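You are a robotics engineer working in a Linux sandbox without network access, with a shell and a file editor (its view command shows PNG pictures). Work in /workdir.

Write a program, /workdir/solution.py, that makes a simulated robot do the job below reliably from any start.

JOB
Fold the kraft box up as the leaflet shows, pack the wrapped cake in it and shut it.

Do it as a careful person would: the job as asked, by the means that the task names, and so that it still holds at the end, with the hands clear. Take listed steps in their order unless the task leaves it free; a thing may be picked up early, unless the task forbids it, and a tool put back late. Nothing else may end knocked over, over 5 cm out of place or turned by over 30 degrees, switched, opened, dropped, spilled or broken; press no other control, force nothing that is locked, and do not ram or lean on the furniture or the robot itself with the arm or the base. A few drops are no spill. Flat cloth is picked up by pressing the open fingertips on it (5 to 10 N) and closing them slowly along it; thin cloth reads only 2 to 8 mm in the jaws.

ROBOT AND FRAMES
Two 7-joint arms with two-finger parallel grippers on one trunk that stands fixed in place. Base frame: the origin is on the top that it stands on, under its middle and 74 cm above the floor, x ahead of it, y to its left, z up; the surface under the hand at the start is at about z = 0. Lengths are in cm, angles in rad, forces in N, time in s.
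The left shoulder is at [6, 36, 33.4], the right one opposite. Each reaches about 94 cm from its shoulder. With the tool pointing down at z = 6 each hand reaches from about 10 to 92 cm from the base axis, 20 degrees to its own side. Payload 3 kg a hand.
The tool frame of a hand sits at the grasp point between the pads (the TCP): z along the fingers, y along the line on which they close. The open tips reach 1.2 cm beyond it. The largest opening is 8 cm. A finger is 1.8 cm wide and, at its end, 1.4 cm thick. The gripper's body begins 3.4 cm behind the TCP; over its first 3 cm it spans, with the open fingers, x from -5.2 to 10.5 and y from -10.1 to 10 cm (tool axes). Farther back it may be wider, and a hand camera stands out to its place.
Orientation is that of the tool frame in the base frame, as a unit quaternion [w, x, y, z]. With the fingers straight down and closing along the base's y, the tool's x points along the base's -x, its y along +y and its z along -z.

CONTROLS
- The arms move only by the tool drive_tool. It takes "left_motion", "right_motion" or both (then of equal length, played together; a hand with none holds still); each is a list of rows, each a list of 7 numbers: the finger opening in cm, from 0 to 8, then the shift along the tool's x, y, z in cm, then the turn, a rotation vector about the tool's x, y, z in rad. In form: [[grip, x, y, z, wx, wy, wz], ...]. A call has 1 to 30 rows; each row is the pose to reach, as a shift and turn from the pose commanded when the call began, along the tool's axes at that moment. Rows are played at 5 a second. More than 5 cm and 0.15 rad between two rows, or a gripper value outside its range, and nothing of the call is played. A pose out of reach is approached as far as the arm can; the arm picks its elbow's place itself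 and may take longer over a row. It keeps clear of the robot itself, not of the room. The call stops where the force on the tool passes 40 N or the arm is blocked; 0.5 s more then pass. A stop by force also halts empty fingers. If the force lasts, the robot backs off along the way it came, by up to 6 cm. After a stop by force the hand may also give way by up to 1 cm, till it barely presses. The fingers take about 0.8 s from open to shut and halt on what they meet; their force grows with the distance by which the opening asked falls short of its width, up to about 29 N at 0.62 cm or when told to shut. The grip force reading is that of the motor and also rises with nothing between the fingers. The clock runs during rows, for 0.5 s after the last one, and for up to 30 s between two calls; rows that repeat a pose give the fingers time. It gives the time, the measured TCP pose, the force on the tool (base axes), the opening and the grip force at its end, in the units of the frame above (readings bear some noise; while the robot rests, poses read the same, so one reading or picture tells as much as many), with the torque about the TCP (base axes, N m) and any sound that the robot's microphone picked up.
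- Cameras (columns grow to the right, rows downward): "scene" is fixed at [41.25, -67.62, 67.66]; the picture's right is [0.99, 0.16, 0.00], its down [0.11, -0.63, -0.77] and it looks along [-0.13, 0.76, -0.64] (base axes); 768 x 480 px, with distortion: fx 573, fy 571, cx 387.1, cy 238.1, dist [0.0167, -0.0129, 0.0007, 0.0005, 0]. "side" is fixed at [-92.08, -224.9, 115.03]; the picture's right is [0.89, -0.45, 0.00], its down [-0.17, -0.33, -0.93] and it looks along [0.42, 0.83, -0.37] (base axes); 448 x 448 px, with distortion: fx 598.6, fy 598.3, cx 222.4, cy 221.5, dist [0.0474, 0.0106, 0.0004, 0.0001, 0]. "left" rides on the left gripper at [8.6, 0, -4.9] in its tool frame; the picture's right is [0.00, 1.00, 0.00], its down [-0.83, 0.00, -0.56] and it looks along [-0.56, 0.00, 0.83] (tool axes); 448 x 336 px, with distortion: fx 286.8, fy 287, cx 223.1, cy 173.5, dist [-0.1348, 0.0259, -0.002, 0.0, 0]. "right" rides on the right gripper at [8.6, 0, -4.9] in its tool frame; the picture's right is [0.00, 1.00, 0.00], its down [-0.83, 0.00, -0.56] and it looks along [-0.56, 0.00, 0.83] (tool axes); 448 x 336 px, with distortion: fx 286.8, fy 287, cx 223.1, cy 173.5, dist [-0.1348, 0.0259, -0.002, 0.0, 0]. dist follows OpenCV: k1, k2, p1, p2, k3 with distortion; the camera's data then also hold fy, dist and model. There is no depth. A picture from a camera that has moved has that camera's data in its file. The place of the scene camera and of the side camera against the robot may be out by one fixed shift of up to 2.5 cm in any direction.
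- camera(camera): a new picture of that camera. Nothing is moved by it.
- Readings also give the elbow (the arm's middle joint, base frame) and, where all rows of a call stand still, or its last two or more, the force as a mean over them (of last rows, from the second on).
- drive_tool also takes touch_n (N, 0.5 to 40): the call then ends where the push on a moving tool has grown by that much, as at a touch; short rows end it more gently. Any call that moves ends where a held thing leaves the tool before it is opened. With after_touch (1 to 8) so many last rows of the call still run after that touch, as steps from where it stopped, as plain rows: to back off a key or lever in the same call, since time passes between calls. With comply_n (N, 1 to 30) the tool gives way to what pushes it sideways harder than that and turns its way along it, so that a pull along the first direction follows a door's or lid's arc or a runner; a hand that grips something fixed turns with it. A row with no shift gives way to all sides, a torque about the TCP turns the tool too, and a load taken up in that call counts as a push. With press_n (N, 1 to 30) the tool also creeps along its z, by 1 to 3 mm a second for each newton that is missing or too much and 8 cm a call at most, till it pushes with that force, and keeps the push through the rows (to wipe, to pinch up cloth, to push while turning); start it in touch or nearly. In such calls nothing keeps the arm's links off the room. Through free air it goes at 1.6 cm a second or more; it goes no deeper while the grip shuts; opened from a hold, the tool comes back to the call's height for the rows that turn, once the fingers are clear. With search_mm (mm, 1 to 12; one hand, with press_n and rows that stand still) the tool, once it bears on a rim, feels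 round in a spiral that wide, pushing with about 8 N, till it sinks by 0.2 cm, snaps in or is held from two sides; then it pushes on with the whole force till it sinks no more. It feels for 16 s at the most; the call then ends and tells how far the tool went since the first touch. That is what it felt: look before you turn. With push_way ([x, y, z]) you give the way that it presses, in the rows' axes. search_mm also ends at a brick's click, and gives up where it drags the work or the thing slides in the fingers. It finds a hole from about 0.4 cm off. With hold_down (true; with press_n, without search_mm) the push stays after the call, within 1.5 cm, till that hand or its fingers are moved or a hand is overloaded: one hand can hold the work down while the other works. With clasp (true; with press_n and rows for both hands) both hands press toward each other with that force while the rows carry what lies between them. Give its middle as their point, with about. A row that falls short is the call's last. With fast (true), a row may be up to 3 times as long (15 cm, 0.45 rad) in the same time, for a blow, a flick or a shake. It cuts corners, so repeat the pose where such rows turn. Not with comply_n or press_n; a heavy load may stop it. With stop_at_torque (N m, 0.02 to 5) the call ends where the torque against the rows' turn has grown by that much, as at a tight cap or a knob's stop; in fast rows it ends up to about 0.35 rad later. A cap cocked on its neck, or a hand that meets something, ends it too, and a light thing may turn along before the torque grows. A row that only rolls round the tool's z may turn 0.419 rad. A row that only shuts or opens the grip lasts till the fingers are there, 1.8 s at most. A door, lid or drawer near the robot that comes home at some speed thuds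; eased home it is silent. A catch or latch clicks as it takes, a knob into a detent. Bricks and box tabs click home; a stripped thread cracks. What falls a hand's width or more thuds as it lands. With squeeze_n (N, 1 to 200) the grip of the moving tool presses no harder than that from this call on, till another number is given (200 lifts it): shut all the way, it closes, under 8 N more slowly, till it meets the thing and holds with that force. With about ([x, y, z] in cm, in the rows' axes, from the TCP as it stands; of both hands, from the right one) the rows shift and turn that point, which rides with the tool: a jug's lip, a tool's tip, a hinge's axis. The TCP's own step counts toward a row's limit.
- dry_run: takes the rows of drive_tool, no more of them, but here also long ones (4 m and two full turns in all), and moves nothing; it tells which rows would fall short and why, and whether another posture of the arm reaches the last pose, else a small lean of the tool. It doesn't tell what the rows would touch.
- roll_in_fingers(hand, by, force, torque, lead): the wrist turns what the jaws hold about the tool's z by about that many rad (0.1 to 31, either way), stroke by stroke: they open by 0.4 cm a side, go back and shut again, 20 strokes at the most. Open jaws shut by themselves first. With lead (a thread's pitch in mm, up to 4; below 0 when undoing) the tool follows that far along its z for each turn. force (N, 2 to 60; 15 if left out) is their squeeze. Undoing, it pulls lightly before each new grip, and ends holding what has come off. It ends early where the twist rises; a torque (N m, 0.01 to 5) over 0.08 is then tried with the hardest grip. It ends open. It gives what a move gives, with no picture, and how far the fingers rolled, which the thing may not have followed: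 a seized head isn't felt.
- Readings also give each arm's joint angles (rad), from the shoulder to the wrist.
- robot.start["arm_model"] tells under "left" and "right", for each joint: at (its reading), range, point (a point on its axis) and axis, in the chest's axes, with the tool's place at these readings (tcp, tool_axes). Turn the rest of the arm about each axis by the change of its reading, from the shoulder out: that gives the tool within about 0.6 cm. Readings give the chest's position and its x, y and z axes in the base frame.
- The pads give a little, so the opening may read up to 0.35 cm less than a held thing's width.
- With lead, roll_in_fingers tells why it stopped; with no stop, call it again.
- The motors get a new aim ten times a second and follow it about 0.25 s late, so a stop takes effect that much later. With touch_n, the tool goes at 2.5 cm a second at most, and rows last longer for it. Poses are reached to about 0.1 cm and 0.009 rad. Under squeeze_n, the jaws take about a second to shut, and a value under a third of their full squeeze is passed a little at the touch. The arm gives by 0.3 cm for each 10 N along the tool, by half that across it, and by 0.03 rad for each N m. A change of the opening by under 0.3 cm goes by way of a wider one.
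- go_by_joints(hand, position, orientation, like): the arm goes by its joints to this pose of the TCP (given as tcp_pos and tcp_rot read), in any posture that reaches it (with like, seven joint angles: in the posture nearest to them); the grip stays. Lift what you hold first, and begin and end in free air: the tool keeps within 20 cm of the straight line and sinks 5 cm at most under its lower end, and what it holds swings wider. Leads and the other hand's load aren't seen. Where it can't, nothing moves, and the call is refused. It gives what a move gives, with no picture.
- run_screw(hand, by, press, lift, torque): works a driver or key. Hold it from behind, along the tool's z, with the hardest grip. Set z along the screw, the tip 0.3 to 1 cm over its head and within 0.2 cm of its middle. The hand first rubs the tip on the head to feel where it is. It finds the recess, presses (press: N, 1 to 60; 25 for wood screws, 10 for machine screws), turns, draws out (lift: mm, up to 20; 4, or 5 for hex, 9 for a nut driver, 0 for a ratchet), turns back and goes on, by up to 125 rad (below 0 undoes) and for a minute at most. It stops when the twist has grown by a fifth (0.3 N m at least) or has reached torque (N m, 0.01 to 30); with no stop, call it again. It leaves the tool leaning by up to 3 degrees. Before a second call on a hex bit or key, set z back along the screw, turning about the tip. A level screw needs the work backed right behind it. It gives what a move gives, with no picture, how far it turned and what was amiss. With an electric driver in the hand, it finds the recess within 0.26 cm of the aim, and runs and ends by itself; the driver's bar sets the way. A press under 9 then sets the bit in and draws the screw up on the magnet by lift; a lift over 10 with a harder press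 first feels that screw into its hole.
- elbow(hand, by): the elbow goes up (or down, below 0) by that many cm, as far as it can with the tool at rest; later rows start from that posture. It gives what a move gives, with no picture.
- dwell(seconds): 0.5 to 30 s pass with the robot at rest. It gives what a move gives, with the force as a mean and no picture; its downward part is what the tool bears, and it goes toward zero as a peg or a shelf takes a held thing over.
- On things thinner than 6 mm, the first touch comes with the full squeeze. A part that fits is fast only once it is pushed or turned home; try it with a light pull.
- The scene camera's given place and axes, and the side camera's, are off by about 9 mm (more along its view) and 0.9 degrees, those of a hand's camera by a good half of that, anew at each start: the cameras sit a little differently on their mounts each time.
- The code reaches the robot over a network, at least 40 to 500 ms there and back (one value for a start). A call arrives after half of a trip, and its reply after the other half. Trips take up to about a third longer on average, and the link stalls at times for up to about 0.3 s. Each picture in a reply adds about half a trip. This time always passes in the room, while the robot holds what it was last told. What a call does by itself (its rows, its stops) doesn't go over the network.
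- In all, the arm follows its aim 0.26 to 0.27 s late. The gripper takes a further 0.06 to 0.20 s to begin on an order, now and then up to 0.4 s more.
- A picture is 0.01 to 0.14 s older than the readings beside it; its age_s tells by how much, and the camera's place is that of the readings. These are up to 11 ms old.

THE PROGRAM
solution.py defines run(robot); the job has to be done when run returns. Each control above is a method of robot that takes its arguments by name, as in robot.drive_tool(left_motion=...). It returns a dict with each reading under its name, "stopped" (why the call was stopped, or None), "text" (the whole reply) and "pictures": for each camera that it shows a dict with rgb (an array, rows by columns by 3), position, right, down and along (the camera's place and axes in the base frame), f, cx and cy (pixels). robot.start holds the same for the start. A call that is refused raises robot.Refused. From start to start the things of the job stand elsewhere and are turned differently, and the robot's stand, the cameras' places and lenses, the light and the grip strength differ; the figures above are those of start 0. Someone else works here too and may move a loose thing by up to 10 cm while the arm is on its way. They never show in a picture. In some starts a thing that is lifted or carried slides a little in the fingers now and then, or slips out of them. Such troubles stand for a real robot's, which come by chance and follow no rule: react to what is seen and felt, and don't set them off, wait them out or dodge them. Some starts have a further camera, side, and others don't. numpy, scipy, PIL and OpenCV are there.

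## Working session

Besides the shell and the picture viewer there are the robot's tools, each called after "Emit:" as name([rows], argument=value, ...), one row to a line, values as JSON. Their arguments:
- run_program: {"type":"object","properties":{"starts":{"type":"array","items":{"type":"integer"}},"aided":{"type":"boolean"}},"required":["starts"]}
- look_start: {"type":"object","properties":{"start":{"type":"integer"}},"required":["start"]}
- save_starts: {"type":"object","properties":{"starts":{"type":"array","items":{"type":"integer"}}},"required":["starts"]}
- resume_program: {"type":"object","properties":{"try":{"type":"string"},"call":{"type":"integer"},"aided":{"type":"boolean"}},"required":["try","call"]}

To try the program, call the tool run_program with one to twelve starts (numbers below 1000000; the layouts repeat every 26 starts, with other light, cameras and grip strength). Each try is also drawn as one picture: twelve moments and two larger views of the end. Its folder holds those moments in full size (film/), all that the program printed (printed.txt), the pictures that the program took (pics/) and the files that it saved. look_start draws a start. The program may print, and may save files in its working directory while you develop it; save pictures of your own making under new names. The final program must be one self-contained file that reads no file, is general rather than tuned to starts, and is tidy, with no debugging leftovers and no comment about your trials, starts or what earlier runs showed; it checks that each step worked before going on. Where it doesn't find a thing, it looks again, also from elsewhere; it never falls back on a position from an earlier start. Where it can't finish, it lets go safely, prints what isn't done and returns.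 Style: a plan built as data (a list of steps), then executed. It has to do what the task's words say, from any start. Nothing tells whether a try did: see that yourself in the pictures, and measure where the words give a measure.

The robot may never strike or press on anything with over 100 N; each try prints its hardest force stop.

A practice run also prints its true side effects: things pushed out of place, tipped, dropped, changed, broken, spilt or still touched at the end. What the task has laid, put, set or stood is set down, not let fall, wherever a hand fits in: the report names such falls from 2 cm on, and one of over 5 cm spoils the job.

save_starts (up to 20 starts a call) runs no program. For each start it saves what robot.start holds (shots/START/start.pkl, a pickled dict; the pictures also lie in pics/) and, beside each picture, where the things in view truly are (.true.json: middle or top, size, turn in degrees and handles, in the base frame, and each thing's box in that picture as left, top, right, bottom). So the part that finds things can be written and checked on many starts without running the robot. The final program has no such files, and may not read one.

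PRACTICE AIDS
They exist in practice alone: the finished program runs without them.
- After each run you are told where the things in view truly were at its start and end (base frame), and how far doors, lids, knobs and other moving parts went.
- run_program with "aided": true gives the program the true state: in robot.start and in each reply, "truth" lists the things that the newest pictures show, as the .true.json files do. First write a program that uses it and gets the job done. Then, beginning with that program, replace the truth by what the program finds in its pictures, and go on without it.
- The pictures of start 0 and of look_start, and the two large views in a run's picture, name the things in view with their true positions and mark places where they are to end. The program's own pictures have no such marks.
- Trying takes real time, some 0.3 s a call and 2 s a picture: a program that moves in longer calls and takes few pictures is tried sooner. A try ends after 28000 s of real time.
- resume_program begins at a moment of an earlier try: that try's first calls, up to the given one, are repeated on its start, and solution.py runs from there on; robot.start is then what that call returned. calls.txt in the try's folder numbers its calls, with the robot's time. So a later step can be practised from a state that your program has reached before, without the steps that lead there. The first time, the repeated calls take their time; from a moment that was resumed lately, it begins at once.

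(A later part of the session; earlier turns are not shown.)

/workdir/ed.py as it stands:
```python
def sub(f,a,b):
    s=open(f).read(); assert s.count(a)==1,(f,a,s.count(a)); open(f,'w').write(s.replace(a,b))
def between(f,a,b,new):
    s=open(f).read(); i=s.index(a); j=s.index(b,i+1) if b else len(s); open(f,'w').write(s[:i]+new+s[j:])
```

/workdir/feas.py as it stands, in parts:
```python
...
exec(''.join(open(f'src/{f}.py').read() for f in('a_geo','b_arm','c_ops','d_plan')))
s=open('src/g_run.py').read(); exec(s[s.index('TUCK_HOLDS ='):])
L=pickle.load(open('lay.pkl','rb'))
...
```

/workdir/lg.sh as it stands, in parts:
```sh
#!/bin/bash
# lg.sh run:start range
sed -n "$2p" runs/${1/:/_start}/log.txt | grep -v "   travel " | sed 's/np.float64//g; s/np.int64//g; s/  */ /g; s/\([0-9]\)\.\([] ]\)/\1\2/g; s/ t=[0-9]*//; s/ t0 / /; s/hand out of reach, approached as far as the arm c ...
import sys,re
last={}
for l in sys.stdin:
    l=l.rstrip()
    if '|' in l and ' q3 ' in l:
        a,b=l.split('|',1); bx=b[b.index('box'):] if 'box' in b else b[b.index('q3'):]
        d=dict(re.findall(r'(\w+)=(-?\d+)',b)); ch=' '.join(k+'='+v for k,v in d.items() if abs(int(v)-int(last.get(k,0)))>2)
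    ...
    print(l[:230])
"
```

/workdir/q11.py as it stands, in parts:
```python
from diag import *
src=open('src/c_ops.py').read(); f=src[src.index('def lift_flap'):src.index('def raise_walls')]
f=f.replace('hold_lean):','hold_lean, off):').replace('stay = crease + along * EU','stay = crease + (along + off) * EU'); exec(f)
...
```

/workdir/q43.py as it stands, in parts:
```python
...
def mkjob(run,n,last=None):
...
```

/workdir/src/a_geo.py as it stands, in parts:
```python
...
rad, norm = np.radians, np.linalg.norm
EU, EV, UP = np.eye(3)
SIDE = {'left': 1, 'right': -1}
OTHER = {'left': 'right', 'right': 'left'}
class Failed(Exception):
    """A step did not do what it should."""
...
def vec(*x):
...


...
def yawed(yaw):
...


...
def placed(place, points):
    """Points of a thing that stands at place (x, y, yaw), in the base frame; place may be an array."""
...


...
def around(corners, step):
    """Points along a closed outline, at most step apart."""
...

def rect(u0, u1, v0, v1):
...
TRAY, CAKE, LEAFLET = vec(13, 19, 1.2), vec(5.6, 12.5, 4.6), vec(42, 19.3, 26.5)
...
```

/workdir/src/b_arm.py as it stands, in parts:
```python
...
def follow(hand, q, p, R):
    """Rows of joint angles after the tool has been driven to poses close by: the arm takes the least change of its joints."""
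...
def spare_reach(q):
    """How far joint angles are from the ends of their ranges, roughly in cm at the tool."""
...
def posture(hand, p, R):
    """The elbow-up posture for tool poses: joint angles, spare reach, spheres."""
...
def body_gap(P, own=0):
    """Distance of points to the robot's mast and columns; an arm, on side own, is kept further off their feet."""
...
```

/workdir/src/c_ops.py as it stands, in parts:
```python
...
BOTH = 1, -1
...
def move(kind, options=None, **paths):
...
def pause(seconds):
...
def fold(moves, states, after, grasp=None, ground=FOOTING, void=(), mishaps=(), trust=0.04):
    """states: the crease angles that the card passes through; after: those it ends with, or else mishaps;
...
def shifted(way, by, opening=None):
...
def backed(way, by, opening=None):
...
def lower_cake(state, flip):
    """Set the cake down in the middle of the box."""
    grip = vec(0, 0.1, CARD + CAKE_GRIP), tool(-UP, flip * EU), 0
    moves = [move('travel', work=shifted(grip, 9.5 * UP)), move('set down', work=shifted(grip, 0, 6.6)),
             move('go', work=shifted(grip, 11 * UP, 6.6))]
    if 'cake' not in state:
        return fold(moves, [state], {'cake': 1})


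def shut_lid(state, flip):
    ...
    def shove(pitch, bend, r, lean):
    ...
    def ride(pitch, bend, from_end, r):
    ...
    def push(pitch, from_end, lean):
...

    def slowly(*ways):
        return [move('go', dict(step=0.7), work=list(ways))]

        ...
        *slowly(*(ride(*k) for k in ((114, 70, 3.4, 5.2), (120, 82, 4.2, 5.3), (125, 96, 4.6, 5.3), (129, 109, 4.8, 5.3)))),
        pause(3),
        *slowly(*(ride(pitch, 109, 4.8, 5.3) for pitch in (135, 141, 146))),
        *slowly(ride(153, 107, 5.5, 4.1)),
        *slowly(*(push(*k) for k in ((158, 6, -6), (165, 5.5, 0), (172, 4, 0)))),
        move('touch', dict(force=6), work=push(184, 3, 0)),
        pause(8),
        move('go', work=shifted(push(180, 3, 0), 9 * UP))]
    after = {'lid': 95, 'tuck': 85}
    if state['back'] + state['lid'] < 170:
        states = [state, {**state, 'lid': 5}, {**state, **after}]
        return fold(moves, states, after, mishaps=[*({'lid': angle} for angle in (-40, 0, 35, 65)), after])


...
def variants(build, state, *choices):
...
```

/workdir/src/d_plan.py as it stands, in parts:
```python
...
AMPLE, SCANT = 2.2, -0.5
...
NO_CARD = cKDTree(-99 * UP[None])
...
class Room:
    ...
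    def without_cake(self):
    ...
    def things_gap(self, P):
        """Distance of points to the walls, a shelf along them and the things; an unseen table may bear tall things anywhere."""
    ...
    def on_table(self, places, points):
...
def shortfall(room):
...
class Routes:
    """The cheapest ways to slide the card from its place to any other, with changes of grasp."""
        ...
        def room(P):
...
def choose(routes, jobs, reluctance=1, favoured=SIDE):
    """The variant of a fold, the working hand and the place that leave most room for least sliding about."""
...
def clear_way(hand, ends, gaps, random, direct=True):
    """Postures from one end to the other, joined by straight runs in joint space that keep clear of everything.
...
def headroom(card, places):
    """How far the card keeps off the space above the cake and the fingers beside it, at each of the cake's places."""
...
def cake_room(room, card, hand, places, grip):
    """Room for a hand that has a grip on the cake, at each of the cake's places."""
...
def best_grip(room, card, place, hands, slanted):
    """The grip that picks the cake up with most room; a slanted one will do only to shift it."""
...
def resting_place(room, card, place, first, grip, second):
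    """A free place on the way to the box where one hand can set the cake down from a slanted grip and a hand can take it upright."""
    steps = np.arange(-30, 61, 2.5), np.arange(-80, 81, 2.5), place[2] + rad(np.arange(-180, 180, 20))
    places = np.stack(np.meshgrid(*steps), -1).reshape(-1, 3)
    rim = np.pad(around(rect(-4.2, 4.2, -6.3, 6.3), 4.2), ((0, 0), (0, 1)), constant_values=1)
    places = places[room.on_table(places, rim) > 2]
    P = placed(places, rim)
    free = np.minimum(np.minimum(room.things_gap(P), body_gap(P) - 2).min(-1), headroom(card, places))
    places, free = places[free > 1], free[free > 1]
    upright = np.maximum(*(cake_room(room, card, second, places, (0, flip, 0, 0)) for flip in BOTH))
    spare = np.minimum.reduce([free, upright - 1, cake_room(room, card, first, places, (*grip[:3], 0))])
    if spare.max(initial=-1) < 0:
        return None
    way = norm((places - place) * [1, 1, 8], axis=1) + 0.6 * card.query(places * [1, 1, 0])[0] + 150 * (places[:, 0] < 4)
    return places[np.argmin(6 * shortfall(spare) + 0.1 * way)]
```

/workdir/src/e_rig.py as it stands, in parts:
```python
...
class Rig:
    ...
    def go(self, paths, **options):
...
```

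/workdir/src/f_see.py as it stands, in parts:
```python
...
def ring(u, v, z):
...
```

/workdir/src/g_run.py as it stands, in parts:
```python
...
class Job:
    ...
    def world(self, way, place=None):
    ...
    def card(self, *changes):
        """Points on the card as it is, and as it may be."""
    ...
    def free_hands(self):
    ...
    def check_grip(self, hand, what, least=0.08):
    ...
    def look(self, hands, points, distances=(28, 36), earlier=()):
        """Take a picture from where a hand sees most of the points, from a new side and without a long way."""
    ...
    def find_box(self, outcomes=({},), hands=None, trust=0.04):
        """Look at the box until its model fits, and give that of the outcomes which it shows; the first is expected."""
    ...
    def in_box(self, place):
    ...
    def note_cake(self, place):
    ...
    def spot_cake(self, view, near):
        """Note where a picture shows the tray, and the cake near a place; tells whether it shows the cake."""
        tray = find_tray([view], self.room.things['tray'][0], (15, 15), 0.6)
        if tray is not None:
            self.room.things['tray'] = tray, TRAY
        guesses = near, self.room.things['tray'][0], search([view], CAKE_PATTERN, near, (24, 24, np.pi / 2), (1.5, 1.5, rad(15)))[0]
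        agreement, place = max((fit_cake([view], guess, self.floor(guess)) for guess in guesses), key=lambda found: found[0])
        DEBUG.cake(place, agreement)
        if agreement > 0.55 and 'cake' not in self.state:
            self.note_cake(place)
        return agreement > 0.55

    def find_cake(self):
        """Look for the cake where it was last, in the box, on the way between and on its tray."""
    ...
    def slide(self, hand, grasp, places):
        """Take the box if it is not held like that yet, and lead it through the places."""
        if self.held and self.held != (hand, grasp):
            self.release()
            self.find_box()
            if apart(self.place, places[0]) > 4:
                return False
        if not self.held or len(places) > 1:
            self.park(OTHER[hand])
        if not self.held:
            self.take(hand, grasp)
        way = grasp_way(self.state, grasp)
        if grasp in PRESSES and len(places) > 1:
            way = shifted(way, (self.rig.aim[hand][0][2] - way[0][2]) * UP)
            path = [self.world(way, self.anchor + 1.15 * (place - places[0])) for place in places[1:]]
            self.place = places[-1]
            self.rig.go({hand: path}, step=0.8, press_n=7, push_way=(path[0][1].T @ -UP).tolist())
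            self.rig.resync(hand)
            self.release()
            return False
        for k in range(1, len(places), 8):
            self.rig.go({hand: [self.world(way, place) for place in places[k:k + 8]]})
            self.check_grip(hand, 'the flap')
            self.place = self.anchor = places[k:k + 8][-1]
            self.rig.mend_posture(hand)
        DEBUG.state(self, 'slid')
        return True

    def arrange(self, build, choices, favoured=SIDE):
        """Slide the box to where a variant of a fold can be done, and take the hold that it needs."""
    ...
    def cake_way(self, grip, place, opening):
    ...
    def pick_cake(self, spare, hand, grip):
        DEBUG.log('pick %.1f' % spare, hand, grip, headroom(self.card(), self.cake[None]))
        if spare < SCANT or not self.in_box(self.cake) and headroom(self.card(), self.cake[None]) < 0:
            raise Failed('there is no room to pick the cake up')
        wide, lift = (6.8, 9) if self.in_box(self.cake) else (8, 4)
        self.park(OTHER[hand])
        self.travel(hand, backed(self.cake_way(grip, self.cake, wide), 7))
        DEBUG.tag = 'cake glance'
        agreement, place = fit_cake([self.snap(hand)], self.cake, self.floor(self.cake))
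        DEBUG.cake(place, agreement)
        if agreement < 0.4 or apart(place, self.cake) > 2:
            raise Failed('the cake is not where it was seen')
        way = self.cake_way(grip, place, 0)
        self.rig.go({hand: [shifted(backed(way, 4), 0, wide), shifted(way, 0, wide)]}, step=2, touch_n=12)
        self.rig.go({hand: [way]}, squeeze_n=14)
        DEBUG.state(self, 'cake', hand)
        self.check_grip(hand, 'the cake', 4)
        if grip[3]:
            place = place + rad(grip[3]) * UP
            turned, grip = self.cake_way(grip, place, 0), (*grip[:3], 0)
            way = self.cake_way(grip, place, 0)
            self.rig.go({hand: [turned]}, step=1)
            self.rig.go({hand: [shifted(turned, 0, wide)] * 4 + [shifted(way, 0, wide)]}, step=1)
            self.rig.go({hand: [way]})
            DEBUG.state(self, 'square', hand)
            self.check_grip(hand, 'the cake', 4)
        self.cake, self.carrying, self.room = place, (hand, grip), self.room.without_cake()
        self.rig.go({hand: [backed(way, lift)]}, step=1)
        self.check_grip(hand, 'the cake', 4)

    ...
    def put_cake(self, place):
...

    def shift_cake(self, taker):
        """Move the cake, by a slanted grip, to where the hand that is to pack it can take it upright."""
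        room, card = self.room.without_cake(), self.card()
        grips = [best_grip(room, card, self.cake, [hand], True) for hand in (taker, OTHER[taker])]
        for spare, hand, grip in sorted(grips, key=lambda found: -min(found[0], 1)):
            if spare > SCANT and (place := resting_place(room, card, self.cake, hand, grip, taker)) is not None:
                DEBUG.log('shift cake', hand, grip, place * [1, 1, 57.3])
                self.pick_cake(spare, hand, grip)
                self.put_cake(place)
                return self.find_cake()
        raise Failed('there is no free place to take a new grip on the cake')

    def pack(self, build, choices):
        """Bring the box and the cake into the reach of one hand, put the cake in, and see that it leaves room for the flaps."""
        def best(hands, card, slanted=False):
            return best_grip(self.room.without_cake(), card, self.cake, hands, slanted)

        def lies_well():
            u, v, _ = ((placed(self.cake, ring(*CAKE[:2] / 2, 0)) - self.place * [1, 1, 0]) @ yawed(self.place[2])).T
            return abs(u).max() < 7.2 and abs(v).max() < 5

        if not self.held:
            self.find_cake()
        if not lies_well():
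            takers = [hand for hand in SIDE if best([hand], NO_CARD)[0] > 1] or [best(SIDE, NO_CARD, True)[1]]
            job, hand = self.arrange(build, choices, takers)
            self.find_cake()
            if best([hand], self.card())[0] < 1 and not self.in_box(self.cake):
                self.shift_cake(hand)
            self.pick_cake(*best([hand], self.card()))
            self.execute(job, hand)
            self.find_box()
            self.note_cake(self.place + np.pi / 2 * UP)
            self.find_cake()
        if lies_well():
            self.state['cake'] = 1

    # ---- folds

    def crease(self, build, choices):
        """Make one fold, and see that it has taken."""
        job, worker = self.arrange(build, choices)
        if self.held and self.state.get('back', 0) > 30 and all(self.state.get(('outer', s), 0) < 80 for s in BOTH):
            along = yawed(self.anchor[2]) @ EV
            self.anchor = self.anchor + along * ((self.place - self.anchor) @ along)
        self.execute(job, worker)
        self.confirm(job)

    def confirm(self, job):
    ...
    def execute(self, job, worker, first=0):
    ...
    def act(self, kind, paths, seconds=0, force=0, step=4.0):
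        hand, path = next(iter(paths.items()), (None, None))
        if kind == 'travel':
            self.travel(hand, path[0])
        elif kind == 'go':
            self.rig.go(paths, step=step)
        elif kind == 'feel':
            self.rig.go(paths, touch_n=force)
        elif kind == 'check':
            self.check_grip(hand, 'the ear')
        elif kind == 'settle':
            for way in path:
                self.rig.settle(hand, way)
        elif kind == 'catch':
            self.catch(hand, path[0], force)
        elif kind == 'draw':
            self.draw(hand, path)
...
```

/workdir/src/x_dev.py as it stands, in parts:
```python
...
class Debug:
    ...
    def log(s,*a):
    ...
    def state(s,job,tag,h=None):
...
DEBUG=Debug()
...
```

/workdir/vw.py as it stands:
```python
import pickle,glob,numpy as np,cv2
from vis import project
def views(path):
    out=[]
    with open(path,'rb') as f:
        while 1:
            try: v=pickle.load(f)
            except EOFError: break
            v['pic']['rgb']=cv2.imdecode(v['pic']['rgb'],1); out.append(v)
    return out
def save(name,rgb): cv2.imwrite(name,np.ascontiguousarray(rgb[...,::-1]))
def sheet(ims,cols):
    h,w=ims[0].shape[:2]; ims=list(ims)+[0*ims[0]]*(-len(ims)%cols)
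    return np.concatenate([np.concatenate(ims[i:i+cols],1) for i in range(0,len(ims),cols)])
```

```bash
cd /workdir; cat vb.py | head -30; cat > q63.py <<'E'
from q43 import *
import time
job,mid,C=mkjob('073:140',529); print(job.place*D,job.cake*D,job.room.things)
hand='left'
for grip in ((-3.5,-1,-36,0),(-2,-1,-36,0)):
  for lift in (4,7):
    job.carrying=hand,grip; room=job.room; job.room=room.without_cake()
    way=job.cake_way(grip,job.cake,0); w=backed(way,lift)
    q=posture(hand,*backed(way,7)[:2])[0]
    q=follow(hand,q[None],w[0][None],w[1][None])[0]
    job.rig.aim[hand]=w
    place=vec(-20,15,rad(-30)); g=backed(job.cake_way(grip,place,0),4); goal=posture(hand,*g[:2])[0]
    gaps=partial(job.gaps,hand,job.card()); ends=np.array([q,goal])
    print(grip,lift,w[0].round(1),w[1][:,2].round(2),ends.round(2),spare_reach(ends),gaps(ends).round(1),sep='\n')
    print(gaps(np.linspace(*ends,8)).round(1))
    for k in range(4):
        t=time.time()
        try: print(len(clear_way(hand,ends,gaps,job.random)),'%.1f'%(time.time()-t))
        except Blocked: print('blocked')
    job.room=room
E
python3 q63.py
```

```text
import sys,time,glob,warnings
from vw import *
warnings.simplefilter('ignore')
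exec(''.join(open(f).read() for f in sorted(glob.glob('src/[a-x]_*.py'))).replace('def run(robot)','def _run(robot)'))
np.set_printoptions(suppress=True,precision=2,linewidth=170)
def mkview(v,cams,edges=None):
    L=v['last']; arms={h:forward(h,np.array(L[h+'_joint angles'])[None])[2][0] for h in SIDE}
    fs=[finger_spheres(vec(*L[h+'_tcp_pos']),Rotation.from_quat(np.roll(L[h+'_tcp_rot'],-1)).as_matrix(),L[h+'_gripper_width']) for h in SIDE]
    w=View(cams[v['hand']],v['pic'],np.concatenate([blockers(arms,v["hand"]),*fs]),edges); w.v=v; return w
def undist(w):
    p=w.v['pic']; lens=np.array([[w.f,0,p['cx']],[0,p['fy'],p['cy']],[0,0,1]]); ideal=np.array([[w.f,0,MIDDLE[0]],[0,w.f,MIDDLE[1]],[0,0,1]])
    im=cv2.remap(p['rgb'],*cv2.initUndistortRectifyMap(lens,vec(*p['dist']),None,ideal,CANVAS,cv2.CV_32FC1),cv2.INTER_LINEAR)
    m=np.isnan(w.burnt); im[m]=im[m]*[.6,.6,1]; return im
def draw(w,polys,col=(0,0,255),im=None,k=1):
    im=cv2.resize(undist(w),None,fx=k,fy=k,interpolation=cv2.INTER_CUBIC) if im is None else im
    for c in polys: cv2.polylines(im,[np.int32(np.clip((w.pixels(around(c,1))+.5)*k-.5,-1e4,1e4)*8)],True,col,1,cv2.LINE_AA,3)
    return im
def tplace(v):
    DEBUG.fresh=v['fresh']; return true_place(v['T'])
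def pl(t): return vec(t['centre'][0],t['centre'][1],rad(t['yaw']))
D=vec(1,1,180/np.pi)
[ 17.06  -8.18 575.96] [ 0.8  19.95 45.76] {'leaflet': (array([-41.56,  -6.94,   1.56]), array([42. , 19.3, 26.5])), 'tray': (array([ 0.1 , 20.75,  1.15]), array([13. , 19. ,  1.2])), 0: (array([ 0.5, 55.5,  0. ]), array([44. , 26. ,  2.5])), 'cake': (array([ 0.8 , 19.95,  0.8 ]), array([ 5.6, 12.5,  5. ]))}
(-3.5, -1, -36, 0)
4
[ 5.  15.9  7.8]
[-0.42  0.41 -0.81]
[[ 1.72 -0.05 -0.32  2.98  0.48  0.8  -2.95]
 [ 2.3   0.37  0.05  2.31  0.15  1.08 -3.  ]]
[1.57 5.05]
[[ 2.1 -0.6  5.6  0.6 30.   6.3]
 [ 3.7  3.2 23.8  0.2 26.9  6.3]]
[[ 2.1 -0.6  5.6  0.6 30.   6.3]
 [-1.  -0.4  4.5  0.8 25.8  6.4]
 [-3.3  2.   4.6  0.9 21.3  6.5]
 [-5.7  5.1  6.4  0.9 18.5  6.5]
 [-6.   5.8 11.5  0.8 18.3  6.5]
 [-2.1  6.7 13.7  0.6 20.9  6.4]
 [-0.7  7.7 18.1  0.4 25.3  6.3]
 [ 3.7  3.2 23.8  0.2 26.9  6.3]]
blocked
blocked
blocked
blocked
(-3.5, -1, -36, 0)
7
[ 6.3 14.6 10.2]
[-0.42  0.41 -0.81]
[[ 1.67 -0.14 -0.34  2.95  0.36  0.9  -2.88]
 [ 2.3   0.37  0.05  2.31  0.15  1.08 -3.  ]]
[2.44 5.05]
[[ 2.7  2.   4.4  3.  29.1  6.3]
 [ 3.7  3.2 23.8  0.2 26.9  6.3]]
[[ 2.7  2.   4.4  3.  29.1  6.3]
 [-1.1  2.   3.4  3.1 24.4  6.5]
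 [-4.2  3.7  3.6  3.  19.7  6.7]
 [-5.5  6.3  5.2  2.7 16.8  6.7]
 [-5.1  7.3 10.7  2.3 16.8  6.7]
 [-3.2  7.8 13.3  1.7 19.8  6.5]
 [-0.5  8.2 17.8  1.  24.6  6.4]
 [ 3.7  3.2 23.8  0.2 26.9  6.3]]
blocked
blocked
blocked
blocked
(-2, -1, -36, 0)
4
[ 3.9 16.9  7.8]
[-0.42  0.41 -0.81]
[[ 1.7  -0.08 -0.27  3.01  0.51  0.79 -2.94]
 [ 2.3   0.34  0.06  2.36  0.15  1.06 -3.  ]]
[0.46 5.04]
[[ 1.4 -0.6  7.   0.6 31.   6.3]
 [ 3.5  3.9 23.7  0.2 27.7  6.3]]
[[ 1.4 -0.6  7.   0.6 31.   6.3]
 [ 0.1 -0.4  6.   0.8 26.7  6.4]
 [-2.8  1.2  6.2  0.9 22.5  6.5]
 [-6.1  4.   7.8  0.9 19.9  6.5]
 [-5.3  5.3 12.5  0.8 19.7  6.5]
 [-1.3  5.9 14.7  0.6 22.1  6.4]
 [-0.3  6.8 18.5  0.4 26.1  6.3]
 [ 3.5  3.9 23.7  0.2 27.7  6.3]]
blocked
blocked
blocked
blocked
(-2, -1, -36, 0)
7
[ 5.2 15.7 10.2]
[-0.42  0.41 -0.81]
[[ 1.65 -0.17 -0.29  2.99  0.38  0.89 -2.87]
 [ 2.3   0.34  0.06  2.36  0.15  1.06 -3.  ]]
[1.26 5.04]
[[ 2.6  1.8  5.7  3.  30.1  6.3]
 [ 3.5  3.9 23.7  0.2 27.7  6.3]]
[[ 2.6  1.8  5.7  3.  30.1  6.3]
 [-0.5  1.9  4.8  3.1 25.2  6.5]
 [-2.8  3.1  5.   3.  20.9  6.6]
 [-4.9  5.3  6.5  2.7 18.2  6.7]
 [-5.8  6.8 11.3  2.3 18.2  6.6]
 [-2.4  7.1 14.2  1.7 20.9  6.5]
 [-0.1  7.3 18.2  1.  25.4  6.4]
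 [ 3.5  3.9 23.7  0.2 27.7  6.3]]
blocked
blocked
blocked
blocked
```

```bash
cd /workdir; ls runs/073_start140 runs/073_start140/film | head -40
```

```text
runs/073_start140:
calls.txt
ck.pkl
film
film.png
log.txt
motions.pkl
pics
printed.txt
solution.py
views.pkl

runs/073_start140/film:
00_0s.png
01_38s.png
02_82s.png
03_162s.png
04_236s.png
05_331s.png
06_470s.png
07_650s.png
08_844s.png
09_1041s.png
10_1218s.png
11_1372s.png
```

View /workdir/runs/073_start140/film.png

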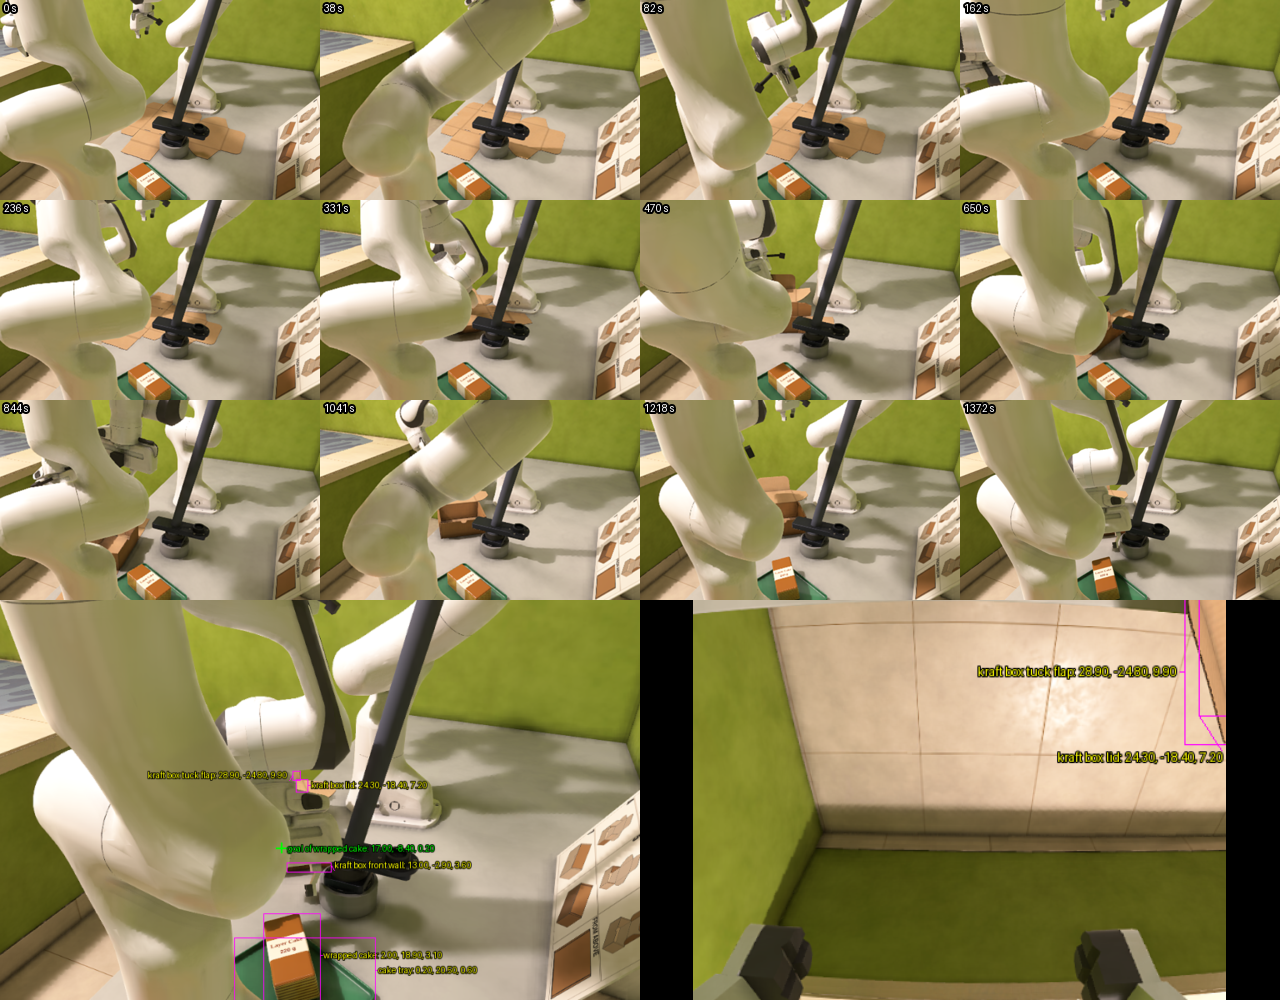

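```bash
cd /workdir; cat > q64.py <<'E'
from q43 import *
import time
job,mid,C=mkjob('073:140',529); print(job.room.edges,job.room.low,job.room.high)
room=job.room.without_cake(); card=job.card(); place=job.cake; first='left'
for drop in (0,1):
 if drop: room.things.pop(0)
 for grip in ((-2,-1,-36,0),):
  for second in SIDE:
    steps = np.arange(-30, 61, 2.5), np.arange(-80, 81, 2.5), place[2] + rad(np.arange(-180, 180, 20))
    places = np.stack(np.meshgrid(*steps), -1).reshape(-1, 3)
    rim = np.pad(around(rect(-4.2, 4.2, -6.3, 6.3), 4.2), ((0, 0), (0, 1)), constant_values=1)
    places = places[room.on_table(places, rim) > 2]
    P = placed(places, rim)
    free = np.minimum(np.minimum(room.things_gap(P), body_gap(P) - 2).min(-1), headroom(card, places))
    places, free = places[free > 1], free[free > 1]
    upright = np.maximum(*(cake_room(room, card, second, places, (0, flip, 0, 0)) for flip in BOTH))
    f1=cake_room(room, card, first, places, (*grip[:3], 0))
    spare = np.minimum.reduce([free, upright - 1, f1])
    m=np.flatnonzero((places[:,0]>4)); m=m[np.argsort(-spare[m])[:6]]
    print(drop,grip,second); print(np.c_[places[m]*D,free[m],upright[m],f1[m]].round(1))
    m=np.flatnonzero((places[:,0]>4)&(abs(places[:,1])<30)); m=m[np.argsort(-spare[m])[:4]]
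    print(np.c_[places[m]*D,free[m],upright[m],f1[m]].round(1))
E
python3 q64.py
```

```text
[np.float64(-51.44099579462927), np.float64(26.0)] [ -51.44 -107.  ] [ 85. 105.]
0 (-2, -1, -36, 0) left
[[ 12.5   7.5 125.8   1.1  -0.9  -1.9]
 [ 15.   10.  125.8   1.6  -2.5  -1.3]
 [ 12.5  10.  -34.2   1.3  -3.1  -2.7]
 [ 12.5  10.  125.8   1.5  -3.1  -1.9]
 [ 12.5  10.  145.8   1.3  -3.1  -3.8]
 [ 15.   10.  -54.2   1.6  -2.5  -4.5]]
[[ 12.5   7.5 125.8   1.1  -0.9  -1.9]
 [ 15.   10.  125.8   1.6  -2.5  -1.3]
 [ 12.5  10.  125.8   1.5  -3.1  -1.9]
 [ 12.5  10.  -34.2   1.3  -3.1  -2.7]]
0 (-2, -1, -36, 0) right
[[ 17.5  17.5 -14.2   3.2   1.7   1.1]
 [ 15.   15.  -14.2   1.2   2.7   0.6]
 [ 15.   12.5  65.8   1.1   1.8   0.3]
 [ 17.5  15.  -14.2   3.6   3.8  -0.3]
 [ 17.5  15.    5.8   2.    2.8  -0.4]
 [ 17.5  12.5   5.8   2.8   1.7  -0.6]]
[[ 17.5  17.5 -14.2   3.2   1.7   1.1]
 [ 15.   15.  -14.2   1.2   2.7   0.6]
 [ 15.   12.5  65.8   1.1   1.8   0.3]
 [ 17.5  15.  -14.2   3.6   3.8  -0.3]]
1 (-2, -1, -36, 0) left
[[ 12.5   7.5 125.8   1.1  -0.9  -1.9]
 [ 15.   10.  125.8   1.6  -2.5  -1.3]
 [ 12.5  10.  125.8   1.5  -3.1  -1.9]
 [ 12.5  10.  -34.2   1.3  -3.1  -2.7]
 [ 12.5  10.  145.8   1.3  -3.1  -3.8]
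 [ 17.5  60.  185.8   7.8  -3.3   2.2]]
[[ 12.5   7.5 125.8   1.1  -0.9  -1.9]
 [ 15.   10.  125.8   1.6  -2.5  -1.3]
 [ 12.5  10.  125.8   1.5  -3.1  -1.9]
 [ 12.5  10.  -34.2   1.3  -3.1  -2.7]]
1 (-2, -1, -36, 0) right
[[ 17.5  17.5 -14.2   3.2   1.7   1.1]
 [ 15.   15.  -14.2   1.2   2.7   0.6]
 [ 15.   12.5  65.8   1.1   1.8   0.3]
 [ 17.5  15.  -14.2   3.6   3.8  -0.3]
 [ 17.5  15.    5.8   2.    2.8  -0.4]
 [ 17.5  12.5   5.8   2.8   1.7  -0.6]]
[[ 17.5  17.5 -14.2   3.2   1.7   1.1]
 [ 15.   15.  -14.2   1.2   2.7   0.6]
 [ 15.   12.5  65.8   1.1   1.8   0.3]
 [ 17.5  15.  -14.2   3.6   3.8  -0.3]]
```

```bash
cd /workdir; for s in 130 134 141; do n=$(grep -n "CK .* shut_lid" runs/073_start$s/log.txt | head -1 | cut -d: -f1); ./lg.sh 073:$s $n,$((n+34)) | grep -v "fits\|tray\|CK" | cut -c1-150; done; cat q60.py
```

```text
== right (1,) spare 2.5 [(('left', ('tuck', -1, 25, 1)), array([ 28., 15., 218])), (('right', ('front', 0, 0, -1)), array([ 32., 13., 208]))]
 cake 0.24 [-16.34 -64.97 -34.71]
594 take1 r [ 0 -6.2 6.3] F [-1 -0 0] g=0.20 | B=86 F=89 lbe=90 lfe=90 li=93 lo=90 lt=87 L=-88 rbe=90 rfe=90 ri=93 ro=90 rt=87 box [-0 0 -0.2]
599 take3 r [-0 -6.2 6.4] F [-0 1 0] g=0.16 |  box [ 0.1 -0 -0.2]
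600 slid r [-0.1 -5.9 6.6] F [-0 -0 -2] g=0.16 |  box [ 0.3 -0.2 -0.3] t1
 room here 2.7
609 enter r [-0.1 32.7 13.9] F [ 0 0 -0] g=7.97 | lw=93 rw=93 T=54 box [-0.1 0.2 -0.2]
610 go r [ 0 28.2 8.1] F [ 0 -1 0] g=7.97 |  box [-0.1 0.2 -0.2]
612 go r [ 0 2.6 19 ] F [0 0 0] g=7.97 | L=18 T=68 box [-0.1 0.2 -0.2]
613 go r [ 0 -0.9 13.7] F [ 0 -3 0] g=6.02 | L=44 T=111 box [-0.1 0.1 -0.2]
614 wait r [-0 -0.9 13.7] F [-0 -1 1] g=6.02 |  box [-0.1 0.1 -0.2]
615 go r [ 0 -2.5 11.3] F [ 0 -1 2] g=6.03 | L=59 box [-0.1 0.1 -0.2]
616 go r [ 0 -2.2 10.7] F [ 1 -1 0] g=5.96 | L=67 T=108 box [ 0 -0.1 -0.2]
617 go r [ 0 -5.2 9.8] F [-1 -0 0] g=7.95 | L=84 T=94 box [0 0.6 0.8]
 ?? arms 15.5 2/21 | l body 19.9 #30 at [-12 28 60] q [-0.43 -0.89 -0 2.74 -0 1.28 -0.43] | r body 5.8 #24 at [19 13 29] q [ 1.07 0.52 0.1 2.06 -0.1 0
618 touch r [-0.1 -6.2 8.4] F [-0 -2 1] g=7.94 | L=95 T=84 box [0.1 0.8 0.8]
619 wait r [-0.1 -6.2 8.4] F [ 1 -1 1] g=7.94 |  box [0.1 0.8 0.8]
620 go r [ 0.2 -6.1 17.4] F [-0 0 -0] g=7.95 |  box [0.1 0.8 0.8]
DONE
== left (-1,) spare 2.0 [(('left', ('tuck', -1, 25, 1)), array([ 23., -10., 649]))]
 cake 0.29 [ -6.14 48.27 -61.61]
 room here 2.0
617 enter l [ 0.1 32.6 13.9] F [ 1 -1 0] g=8.00 | B=84 lbe=90 li=93 lw=93 lo=90 lt=87 L=-83 rbe=90 ri=92 rw=94 ro=90 rt=87 T=54 box [-0.1 0.2 -0.1]
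618 go l [ 0 28.4 8.5] F [1 0 1] g=8.00 |  box [-0.1 0.2 -0.1]
620 go l [ 0.1 2.7 18.8] F [ 0 -0 2] g=8.00 | L=23 T=64 box [-0.1 0.2 -0.1]
621 go l [ 0.1 -0.8 13.7] F [ 1 -1 0] g=6.08 | F=87 L=48 rfe=90 T=109 box [-0.1 0.2 -0.1]
622 wait l [ 0.1 -0.8 13.7] F [-1 -1 1] g=6.08 |  box [-0.1 0.2 -0.1]
623 go l [ 0.1 -2.4 11.2] F [-0 -1 0] g=6.08 | lfe=90 L=62 box [-0.1 0.1 -0.1]
624 go l [ 0.2 -2.1 11.1] F [-1 4 11] g=6.14 |  box [-0.1 0.1 -0.1]
625 go l [ 0.6 -4.5 11.2] F [-0 13 35] g=8.00 | B=91 L=57 T=91 box [-0.5 1.8 1.9]
 !! stopped in row 2 (left hand): the force on the tool passed its limit at 44 N (the readings are from after the stop); the commanded pose is now the
 ?? arms 16.2 21/32 | l body 6.3 #21 at [ 18 -12 36] q [ 1.06 0.26 0.23 2.4 -0.26 0.5 0.28] | r body 19.9 #30 at [-12 -28 60] q [-0.43 -0.89 -0 2.75 -
626 touch l [ 0.5 -4.4 11.2] F [1 0 0] g=8.00 | T=95 box [-0.2 2 1.9]
627 wait l [ 0.5 -4.5 11.3] F [-0 -1 0] g=8.00 |  box [-0.2 2 1.9]
628 go l [ 0.1 -6.3 17.7] F [-0 0 0] g=8.00 | L=34 T=64 box [-0.2 2 1.9]
FAILED the fold has not taken
== left (-1,) spare 1.5 []
== right (1,) spare 2.1 [(('right', ('tuck', 1, 25, 1)), array([ 23., -8., 595])), (('right', ('front', -1, 30, 1)), array([ 23., -6., 615]))]
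 cake 0.23 [ 2.51 50.22 -64.91]
575 take1 r [-5.5 -6.4 6.7] F [0 1 0] g=0.16 | B=86 F=89 lbe=90 lfe=90 li=92 lw=93 lo=90 lt=87 rbe=90 rfe=90 ri=91 ro=90 rt=88 box [ 0 0.1 -0.1]
580 take3 r [-5.5 -6.1 6.7] F [ 1 -0 0] g=0.16 |  box [ 0 -0.1 -0.1]
581 slid r [-5.4 -6.1 6.8] F [ 1 -0 -1] g=0.16 |  box [-0.1 -0.1 -0.2] t1
 room here 2.3
589 enter r [-0.1 32.5 13.9] F [-1 1 -0] g=8.00 | L=-85 rw=96 T=55 box [-0.1 0.3 0.6]
590 go r [ 0.1 28.3 8.5] F [-0 0 0] g=8.00 |  box [-0.1 0.3 0.6]
592 go r [ 0.1 2.7 18.8] F [-0 1 0] g=8.00 | L=18 T=71 box [-0.1 0.3 0.6]
593 go r [ 0 -0.8 13.7] F [-0 0 1] g=6.03 | L=43 T=113 box [0.1 0.2 0.6]
594 wait r [ 0 -0.8 13.7] F [-0 -1 0] g=6.05 |  box [0.1 0.2 0.6]
595 go r [ 0.1 -2.4 11.2] F [-0 -1 0] g=6.04 | L=59 box [-0 0.2 0.6]
596 go r [ 0 -2.2 10.6] F [-1 -0 1] g=5.97 | L=67 T=110 box [-0 0.1 0.6]
597 go r [ 0.1 -5.2 9.7] F [-0 0 1] g=7.98 | L=84 T=94 box [0 1.9 0.6]
 ?? arms 30.8 32/21 | l body 19.9 #30 at [-12 28 60] q [-0.43 -0.89 -0 2.75 -0 1.28 -0.43] | r body 5.4 #10 at [11 -3 15] q [ 0.4 0.01 0.8 2.92 -0.06 
598 touch r [ 0 -6 8.4] F [-0 -0 1] g=7.98 | L=95 T=84 box [0 1.9 0.6]
599 wait r [ 0 -6 8.4] F [-0 1 0] g=7.99 |  box [0 1.9 0.6]
600 go r [-0 -6.1 17.5] F [ 0 -1 0] g=7.99 |  box [0 1.9 0.6]
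import glob,re,sys
for d in sorted(glob.glob('runs/0[67]*_start*')):
    if int(d[5:8])<69 or d[5:8]=='071': continue
    L=open(d+'/log.txt').read().split('\n'); out=[]; on=False; nraise=sum(1 for l in L if l.startswith('CK') and 'raise_walls' in l)
    for i,l in enumerate(L):
        if l.startswith('CK'): on='shut_lid' in l
        if on and re.match(r' *\d+ enter',l):
            seq=[]
            for k in L[i:i+16]:
                if not re.match(r' *\d+ (enter|go|wait|touch)',k): 
                    if 'fits' in k or 'FAILED' in k: break
                    continue
                g=dict(re.findall(r'(\w+)=(-?\d+)',k.split('|')[1])); seq.append('%s/%s'%(g.get('L',0),g.get('T','?')))
            out.append(' '.join(seq))
    if out: print(d[5:],nraise,' || '.join(out[:2]))
```

```bash
cd /workdir; cat > /tmp/e1.py <<'E'
from ed import *
c,d,g='src/c_ops.py','src/d_plan.py','src/g_run.py'
between(c,"    def slowly(*ways):","    after = {'lid': 95",'''    def gently(*ways):
        return move('feel', dict(force=12, step=0.7), work=list(ways))

    swing = [shove(p, np.clip(state['tuck'], 57, 85) + p / 10, np.interp(p, [0, 70, 106], [3.6, 3.8, 4.6]), max(25, 40 - p / 3))
             for p in range(2, 107, 13)]
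    behind = shifted(swing[0], 2.5 * EV)
    moves = [
        move('enter', work=backed(behind, 7)),
        move('go', work=behind),
        move('go', dict(step=0.35), work=swing),
        gently(*(ride(*k) for k in ((114, 70, 3.4, 5.2), (120, 82, 4.2, 5.3), (125, 96, 4.6, 5.3), (129, 109, 4.8, 5.3)))),
        pause(3),
        gently(*(ride(pitch, 109, 4.8, 5.3) for pitch in (135, 141, 146))),
        gently(ride(153, 107, 5.5, 4.1)),
        gently(*(push(*k) for k in ((158, 6, -6), (165, 5.5, 0), (172, 4, 0)))),
        move('touch', dict(force=6), work=push(184, 3, 0)),
        pause(8),
        move('go', work=shifted(push(180, 3, 0), 9 * UP))]
''')
sub(c,"    if 'cake' not in state:\n        return fold(moves, [state], {'cake': 1})","    if not state.get('cake'):\n        return fold(moves, [state], {'cake': 1})")
sub(g,"self.rig.go(paths, touch_n=force)\n        elif kind == 'check'","self.rig.go(paths, step=step, touch_n=force)\n        elif kind == 'check'")
sub(g,"""        for k in range(1, len(places), 8):
            self.rig.go({hand: [self.world(way, place) for place in places[k:k + 8]]})
            self.check_grip(hand, 'the flap')
            self.place = self.anchor = places[k:k + 8][-1]
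""","""        for k in range(1, len(places), 8):
            part = places[k - 1:k + 8]
            if 'cake' in self.state:  # more slowly, or the cake slides about
                part = ndimage.zoom(part, (3, 1), order=1, mode='nearest')
            self.rig.go({hand: [self.world(way, place) for place in part[1:]]})
            self.check_grip(hand, 'the flap')
            self.place = self.anchor = part[-1]
""")
sub(g,"if agreement > 0.55 and 'cake' not in self.state:","if agreement > 0.55 and not self.state.get('cake'):")
sub(g,"if agreement < 0.4 or apart","if agreement < 0.25 or apart")
between(g,"    def shift_cake(","    # ---- folds",'''    def shift_cake(self, taker):
        """Move the cake, by a slanted grip, to where a hand can take it upright: if may be, the one that is ready to pack it."""
        room, card = self.room.without_cake(), self.card()
        grips = [best_grip(room, card, self.cake, [hand], True) for hand in (taker, OTHER[taker])]
        for spare, hand, grip in sorted(grips, key=lambda found: -min(found[0], 1)):
            if spare > SCANT and (place := resting_place(room, card, self.cake, hand, grip, taker)) is not None:
                DEBUG.log('shift cake', hand, grip, place * [1, 1, 57.3])
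                self.pick_cake(spare, hand, grip)
                self.put_cake(place)
                return self.find_cake()
        raise Failed('there is no free place to take a new grip on the cake')

    def judge_cake(self):
        """Note whether the cake is in the box, and whether it leaves room for the flaps there."""
        u, v, _ = ((placed(self.cake, ring(*CAKE[:2] / 2, 0)) - self.place * [1, 1, 0]) @ yawed(self.place[2])).T
        self.state.pop('cake', None)
        if self.in_box(self.cake):
            self.state['cake'] = int(abs(u).max() < 7.2 and abs(v).max() < 5.3)
        DEBUG.log('    lies %.1f %.1f' % (abs(u).max(), abs(v).max()))
        return self.state.get('cake')

    def check_cake(self):
        """Make sure that the packed cake has not slid aside."""
        self.state['cake'] = 0
        self.note_cake(self.place + np.pi / 2 * UP)
        DEBUG.tag = 'cake'
        with suppress(Blocked):
            self.spot_cake(self.look(self.free_hands(), placed(self.cake, ring(3, 6, 5)), (26, 34, 45)), self.cake)
        if not self.judge_cake():
            raise Failed('the cake has slid in the box')

    def pack(self, build, choices):
        """Bring the box and the cake into the reach of one hand, put the cake in, and see how it lies."""
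        def best(hands, card, slanted=False):
            return best_grip(self.room.without_cake(), card, self.cake, hands, slanted)

        if not self.held:
            self.find_cake()
            if self.judge_cake():
                return
        takers = [hand for hand in SIDE if best([hand], NO_CARD)[0] > 1] or [best(SIDE, NO_CARD, True)[1]]
        job, hand = self.arrange(build, choices, takers)
        self.find_cake()
        if best([hand], self.card())[0] < 1 and not self.in_box(self.cake):
            self.shift_cake(hand)
            if best([hand], self.card())[0] < 1 < best([OTHER[hand]], NO_CARD)[0]:
                return
        self.pick_cake(*best([hand], self.card()))
        self.execute(job, hand)
        self.find_box()
        self.note_cake(self.place + np.pi / 2 * UP)
        self.find_cake()
        self.judge_cake()

''')
sub(g,"""        self.execute(job, worker)
        self.confirm(job)
""","""        if build is shut_lid and self.state['back'] + self.state['lid'] < 45:
            self.check_cake()
        self.execute(job, worker)
        self.confirm(job)
""")
sub(d,'''    """A free place on the way to the box where one hand can set the cake down from a slanted grip and a hand can take it upright."""''','''    """A free place on the way to the box where the first hand can set the cake down from a slanted grip, and a hand,
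    preferably the second, can take it upright."""''')
between(d,"    upright = np.maximum(*(cake_room",None,'''    free = np.minimum(free, cake_room(room, card, first, places, (*grip[:3], 0)))
    spare = np.array([np.minimum(free, np.maximum(*(cake_room(room, card, hand, places, (0, flip, 0, 0)) for flip in BOTH)) - 1)
                      for hand in (second, OTHER[second])])
    if spare.max(initial=-1) < 0:
        return None
    behind = (places[:, 0] < 4) * np.where(abs(places[:, 1]) < 36, 250, 150)
    way = norm((places - place) * [1, 1, 8], axis=1) + 0.6 * card.query(places * [1, 1, 0])[0] + behind
    return places[np.argmin((6 * shortfall(spare) + [[0], [10]]).min(0) + 0.1 * way)]
''')
E
PYTHONPATH=. python3 /tmp/e1.py; cat q51.py; cat > q65.py <<'E'
from q43 import *
import time
for run,n in (('073:140',529),('073:140',580)):
    job,mid,C=mkjob(run,n); room=job.room.without_cake(); card=job.card()
    spare,hand,grip=best_grip(room,card,job.cake,['left'],True); place=resting_place(room,card,job.cake,hand,grip,'left'); print(spare,grip,place*D)
    job.room=room; g0=(*grip[:3],0); c=job.cake+rad(grip[3])*UP; job.carrying=hand,g0
    way=job.cake_way(g0,c,0); w=backed(way,4); q=follow(hand,posture(hand,*backed(way,7)[:2])[0][None],w[0][None],w[1][None])[0]
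    goal=posture(hand,*backed(job.cake_way(g0,place,0),4)[:2])[0]; gaps=partial(job.gaps,hand,card); ends=np.array([q,goal]); print(ends,gaps(np.linspace(*ends,8)).round(1))
    for k in range(4):
        try: print(len(clear_way(hand,ends,gaps,job.random)))
        except Blocked: print('blocked')
    job.carrying=None; job.note_cake(place); print([best_grip(room,NO_CARD,place,[h],False) for h in SIDE])
    routes=Routes(job.room,job.place,job.state,None); j,wk,legs,sp=choose(routes,variants(lower_cake,job.state,BOTH),1,['right']); print(wk,sp,[(g,(p[-1]*D).round()) for g,p in legs])
E
python3 q65.py
```

```text
from q43 import *
DEBUG.log=lambda *a:None
best={}
for d in sorted(glob.glob('runs/0[67]*_start*')):
    if int(d[5:8])<67 or d[5:8]=='071': continue
    try: L=open(d+'/log.txt').read()
    except: continue
    m=re.search(r'^CK (\d+) lower_cake',L,re.M)
    if m: best[int(d.split('start')[1])%26]=(d[5:].replace('_start',':'),int(m[1]))
for s in map(int,sys.argv[1:]):
    if s not in best: print(s,'no run'); continue
    C,(d,cams,clicks,aim,room,step,mid)=load(*best[s]); R=Room(); room.pop('parked'); R.__dict__.update(room); t=time.time()
    cake=R.things['cake'][0]; state=d['state']; free=R.without_cake()
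    B=lambda hands,card,sl=False,c=cake: best_grip(free,card,c,hands,sl)
    takers=[h for h in SIDE if B([h],NO_CARD)[0]>1] or [B(SIDE,NO_CARD,True)[1]]
    r=Routes(R,d['place'],state,d['held'])
    job,w,legs,spare=choose(r,variants(lower_cake,state,BOTH),1,takers); place=legs[-1][1][-1] if legs else d['place']
    card=cKDTree(placed(place,card_points(state))); out='%d %s takers %s -> %s %s %.1f'%(s,(cake*D).round(),takers,w,(place*D).round(),spare)
    if B([w],card)[0]<1:
        for h in SIDE:
            sp,first,grip=B([h],card,True)
            if sp<SCANT: continue
            out+='\n     %s %s %.1f:'%(first,grip,sp)
            for second in SIDE:
                try: p=resting_place(free,card,cake,first,grip,second); out+=' %s %s %.1f'%(second[0],(p*D).round(),B([second],card,False,p)[0])
                except Failed: out+=' %s NONE'%second[0]
    print(out,'%.0fs'%(time.time()-t),flush=True)
1.2810433637636969 (-3.5, -1, -36, -12) [ 17.5   17.5  -14.24]
[[ 1.87 -0.02 -0.39  2.93  0.39  0.83 -2.98]
 [ 1.75  0.11 -0.41  2.77 -0.32  0.86 -3.36]] [[ 1.1 -0.6  5.4  0.6 27.7  6.3]
 [ 1.5 -0.7  4.3  0.5 26.8  6.5]
 [ 1.8 -0.4  3.3  0.4 26.   6.7]
 [ 2.   0.6  2.4  0.3 25.3  6.8]
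 [ 2.3  1.8  1.6  0.3 24.6  6.8]
 [ 2.7  3.2  0.9  0.2 24.1  6.7]
 [ 3.1  4.7  0.4  0.2 23.6  6.5]
 [ 3.7  6.2 -0.1  0.2 23.3  6.3]]
4
3
4
3
[(np.float64(-7.872206475576822), 'left', (0, -1, 0, 0)), (np.float64(1.6559217524566705), 'right', (0, -1, 0, 0))]
right 2.275678040846016 [(('right', ('front', -1, 30, 1)), array([ 17.,  -4., 546.]))]
1.047140378532263 (2, -1, -36, 20) [ 17.5  15.  -20. ]
[[ 1.85 -0.01 -0.3   2.92  0.25  0.85 -3.04]
 [ 2.18  0.07 -0.88  2.86 -0.43  0.8  -3.39]] [[ 1.6 -0.6  6.4  0.6 25.8  6.3]
 [ 1.6 -0.8  5.5  0.4 25.6  6.5]
 [ 1.6 -0.8  4.8  0.2 25.5  6.6]
 [ 2.  -0.1  4.1  0.1 25.5  6.7]
 [ 2.7  1.2  3.6  0.  25.6  6.7]
 [ 3.8  2.7  3.2  0.  25.7  6.6]
 [ 5.2  4.2  2.7  0.1 25.8  6.5]
 [ 6.7  5.8  2.3  0.2 26.1  6.3]]
3
3
3
3
[(np.float64(-5.804083187454632), 'left', (0, -1, 0, 0)), (np.float64(3.800051867164104), 'right', (0, -1, 0, 0))]
right 1.3337300433950894 [(('right', ('tuck', -1, 25, -1)), array([ 17.,  -6., 556.]))]
```

Emit:
look_start(start=24)

```text
time_s: 0.0
left_tcp_pos: [39.62, 44.43, 28.62]
left_tcp_rot: [0.0, 0.0, 1.0, 0.0]
left_contact_force: [-0.5, -0.3, -0.1]
left_torque: [0.0, -0.02, 0.02]
left_gripper_width: 8.0
left_grip_force: 0.0
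left_joint angles: [-0.307, -0.583, 0.063, 2.756, 0.042, 0.967, -0.279]
left_elbow: [-3.67, 32.58, 64.12]
right_tcp_pos: [48.5, 1.19, 25.92]
right_tcp_rot: [0.0, 0.0, 1.0, 0.0]
right_contact_force: [-0.2, -0.2, -0.1]
right_torque: [0.01, -0.01, -0.04]
right_gripper_width: 7.99
right_grip_force: 0.1
right_joint angles: [0.625, 0.131, 0.096, 2.101, -0.016, 0.911, 0.73]
right_elbow: [15.36, -28.57, 63.75]
chest position: [-0.02, 0.01, 33.4]
chest axes: [[1.0, 0.0, 0.0], [0.0, 1.0, 0.0], [0.0, 0.0, 1.0]]
pictures: runs/074_start24/pics/000_scene.png, runs/074_start24/pics/000_right.png, runs/074_start24/pics/000_left.png, runs/074_start24/pics/000_side.png
```

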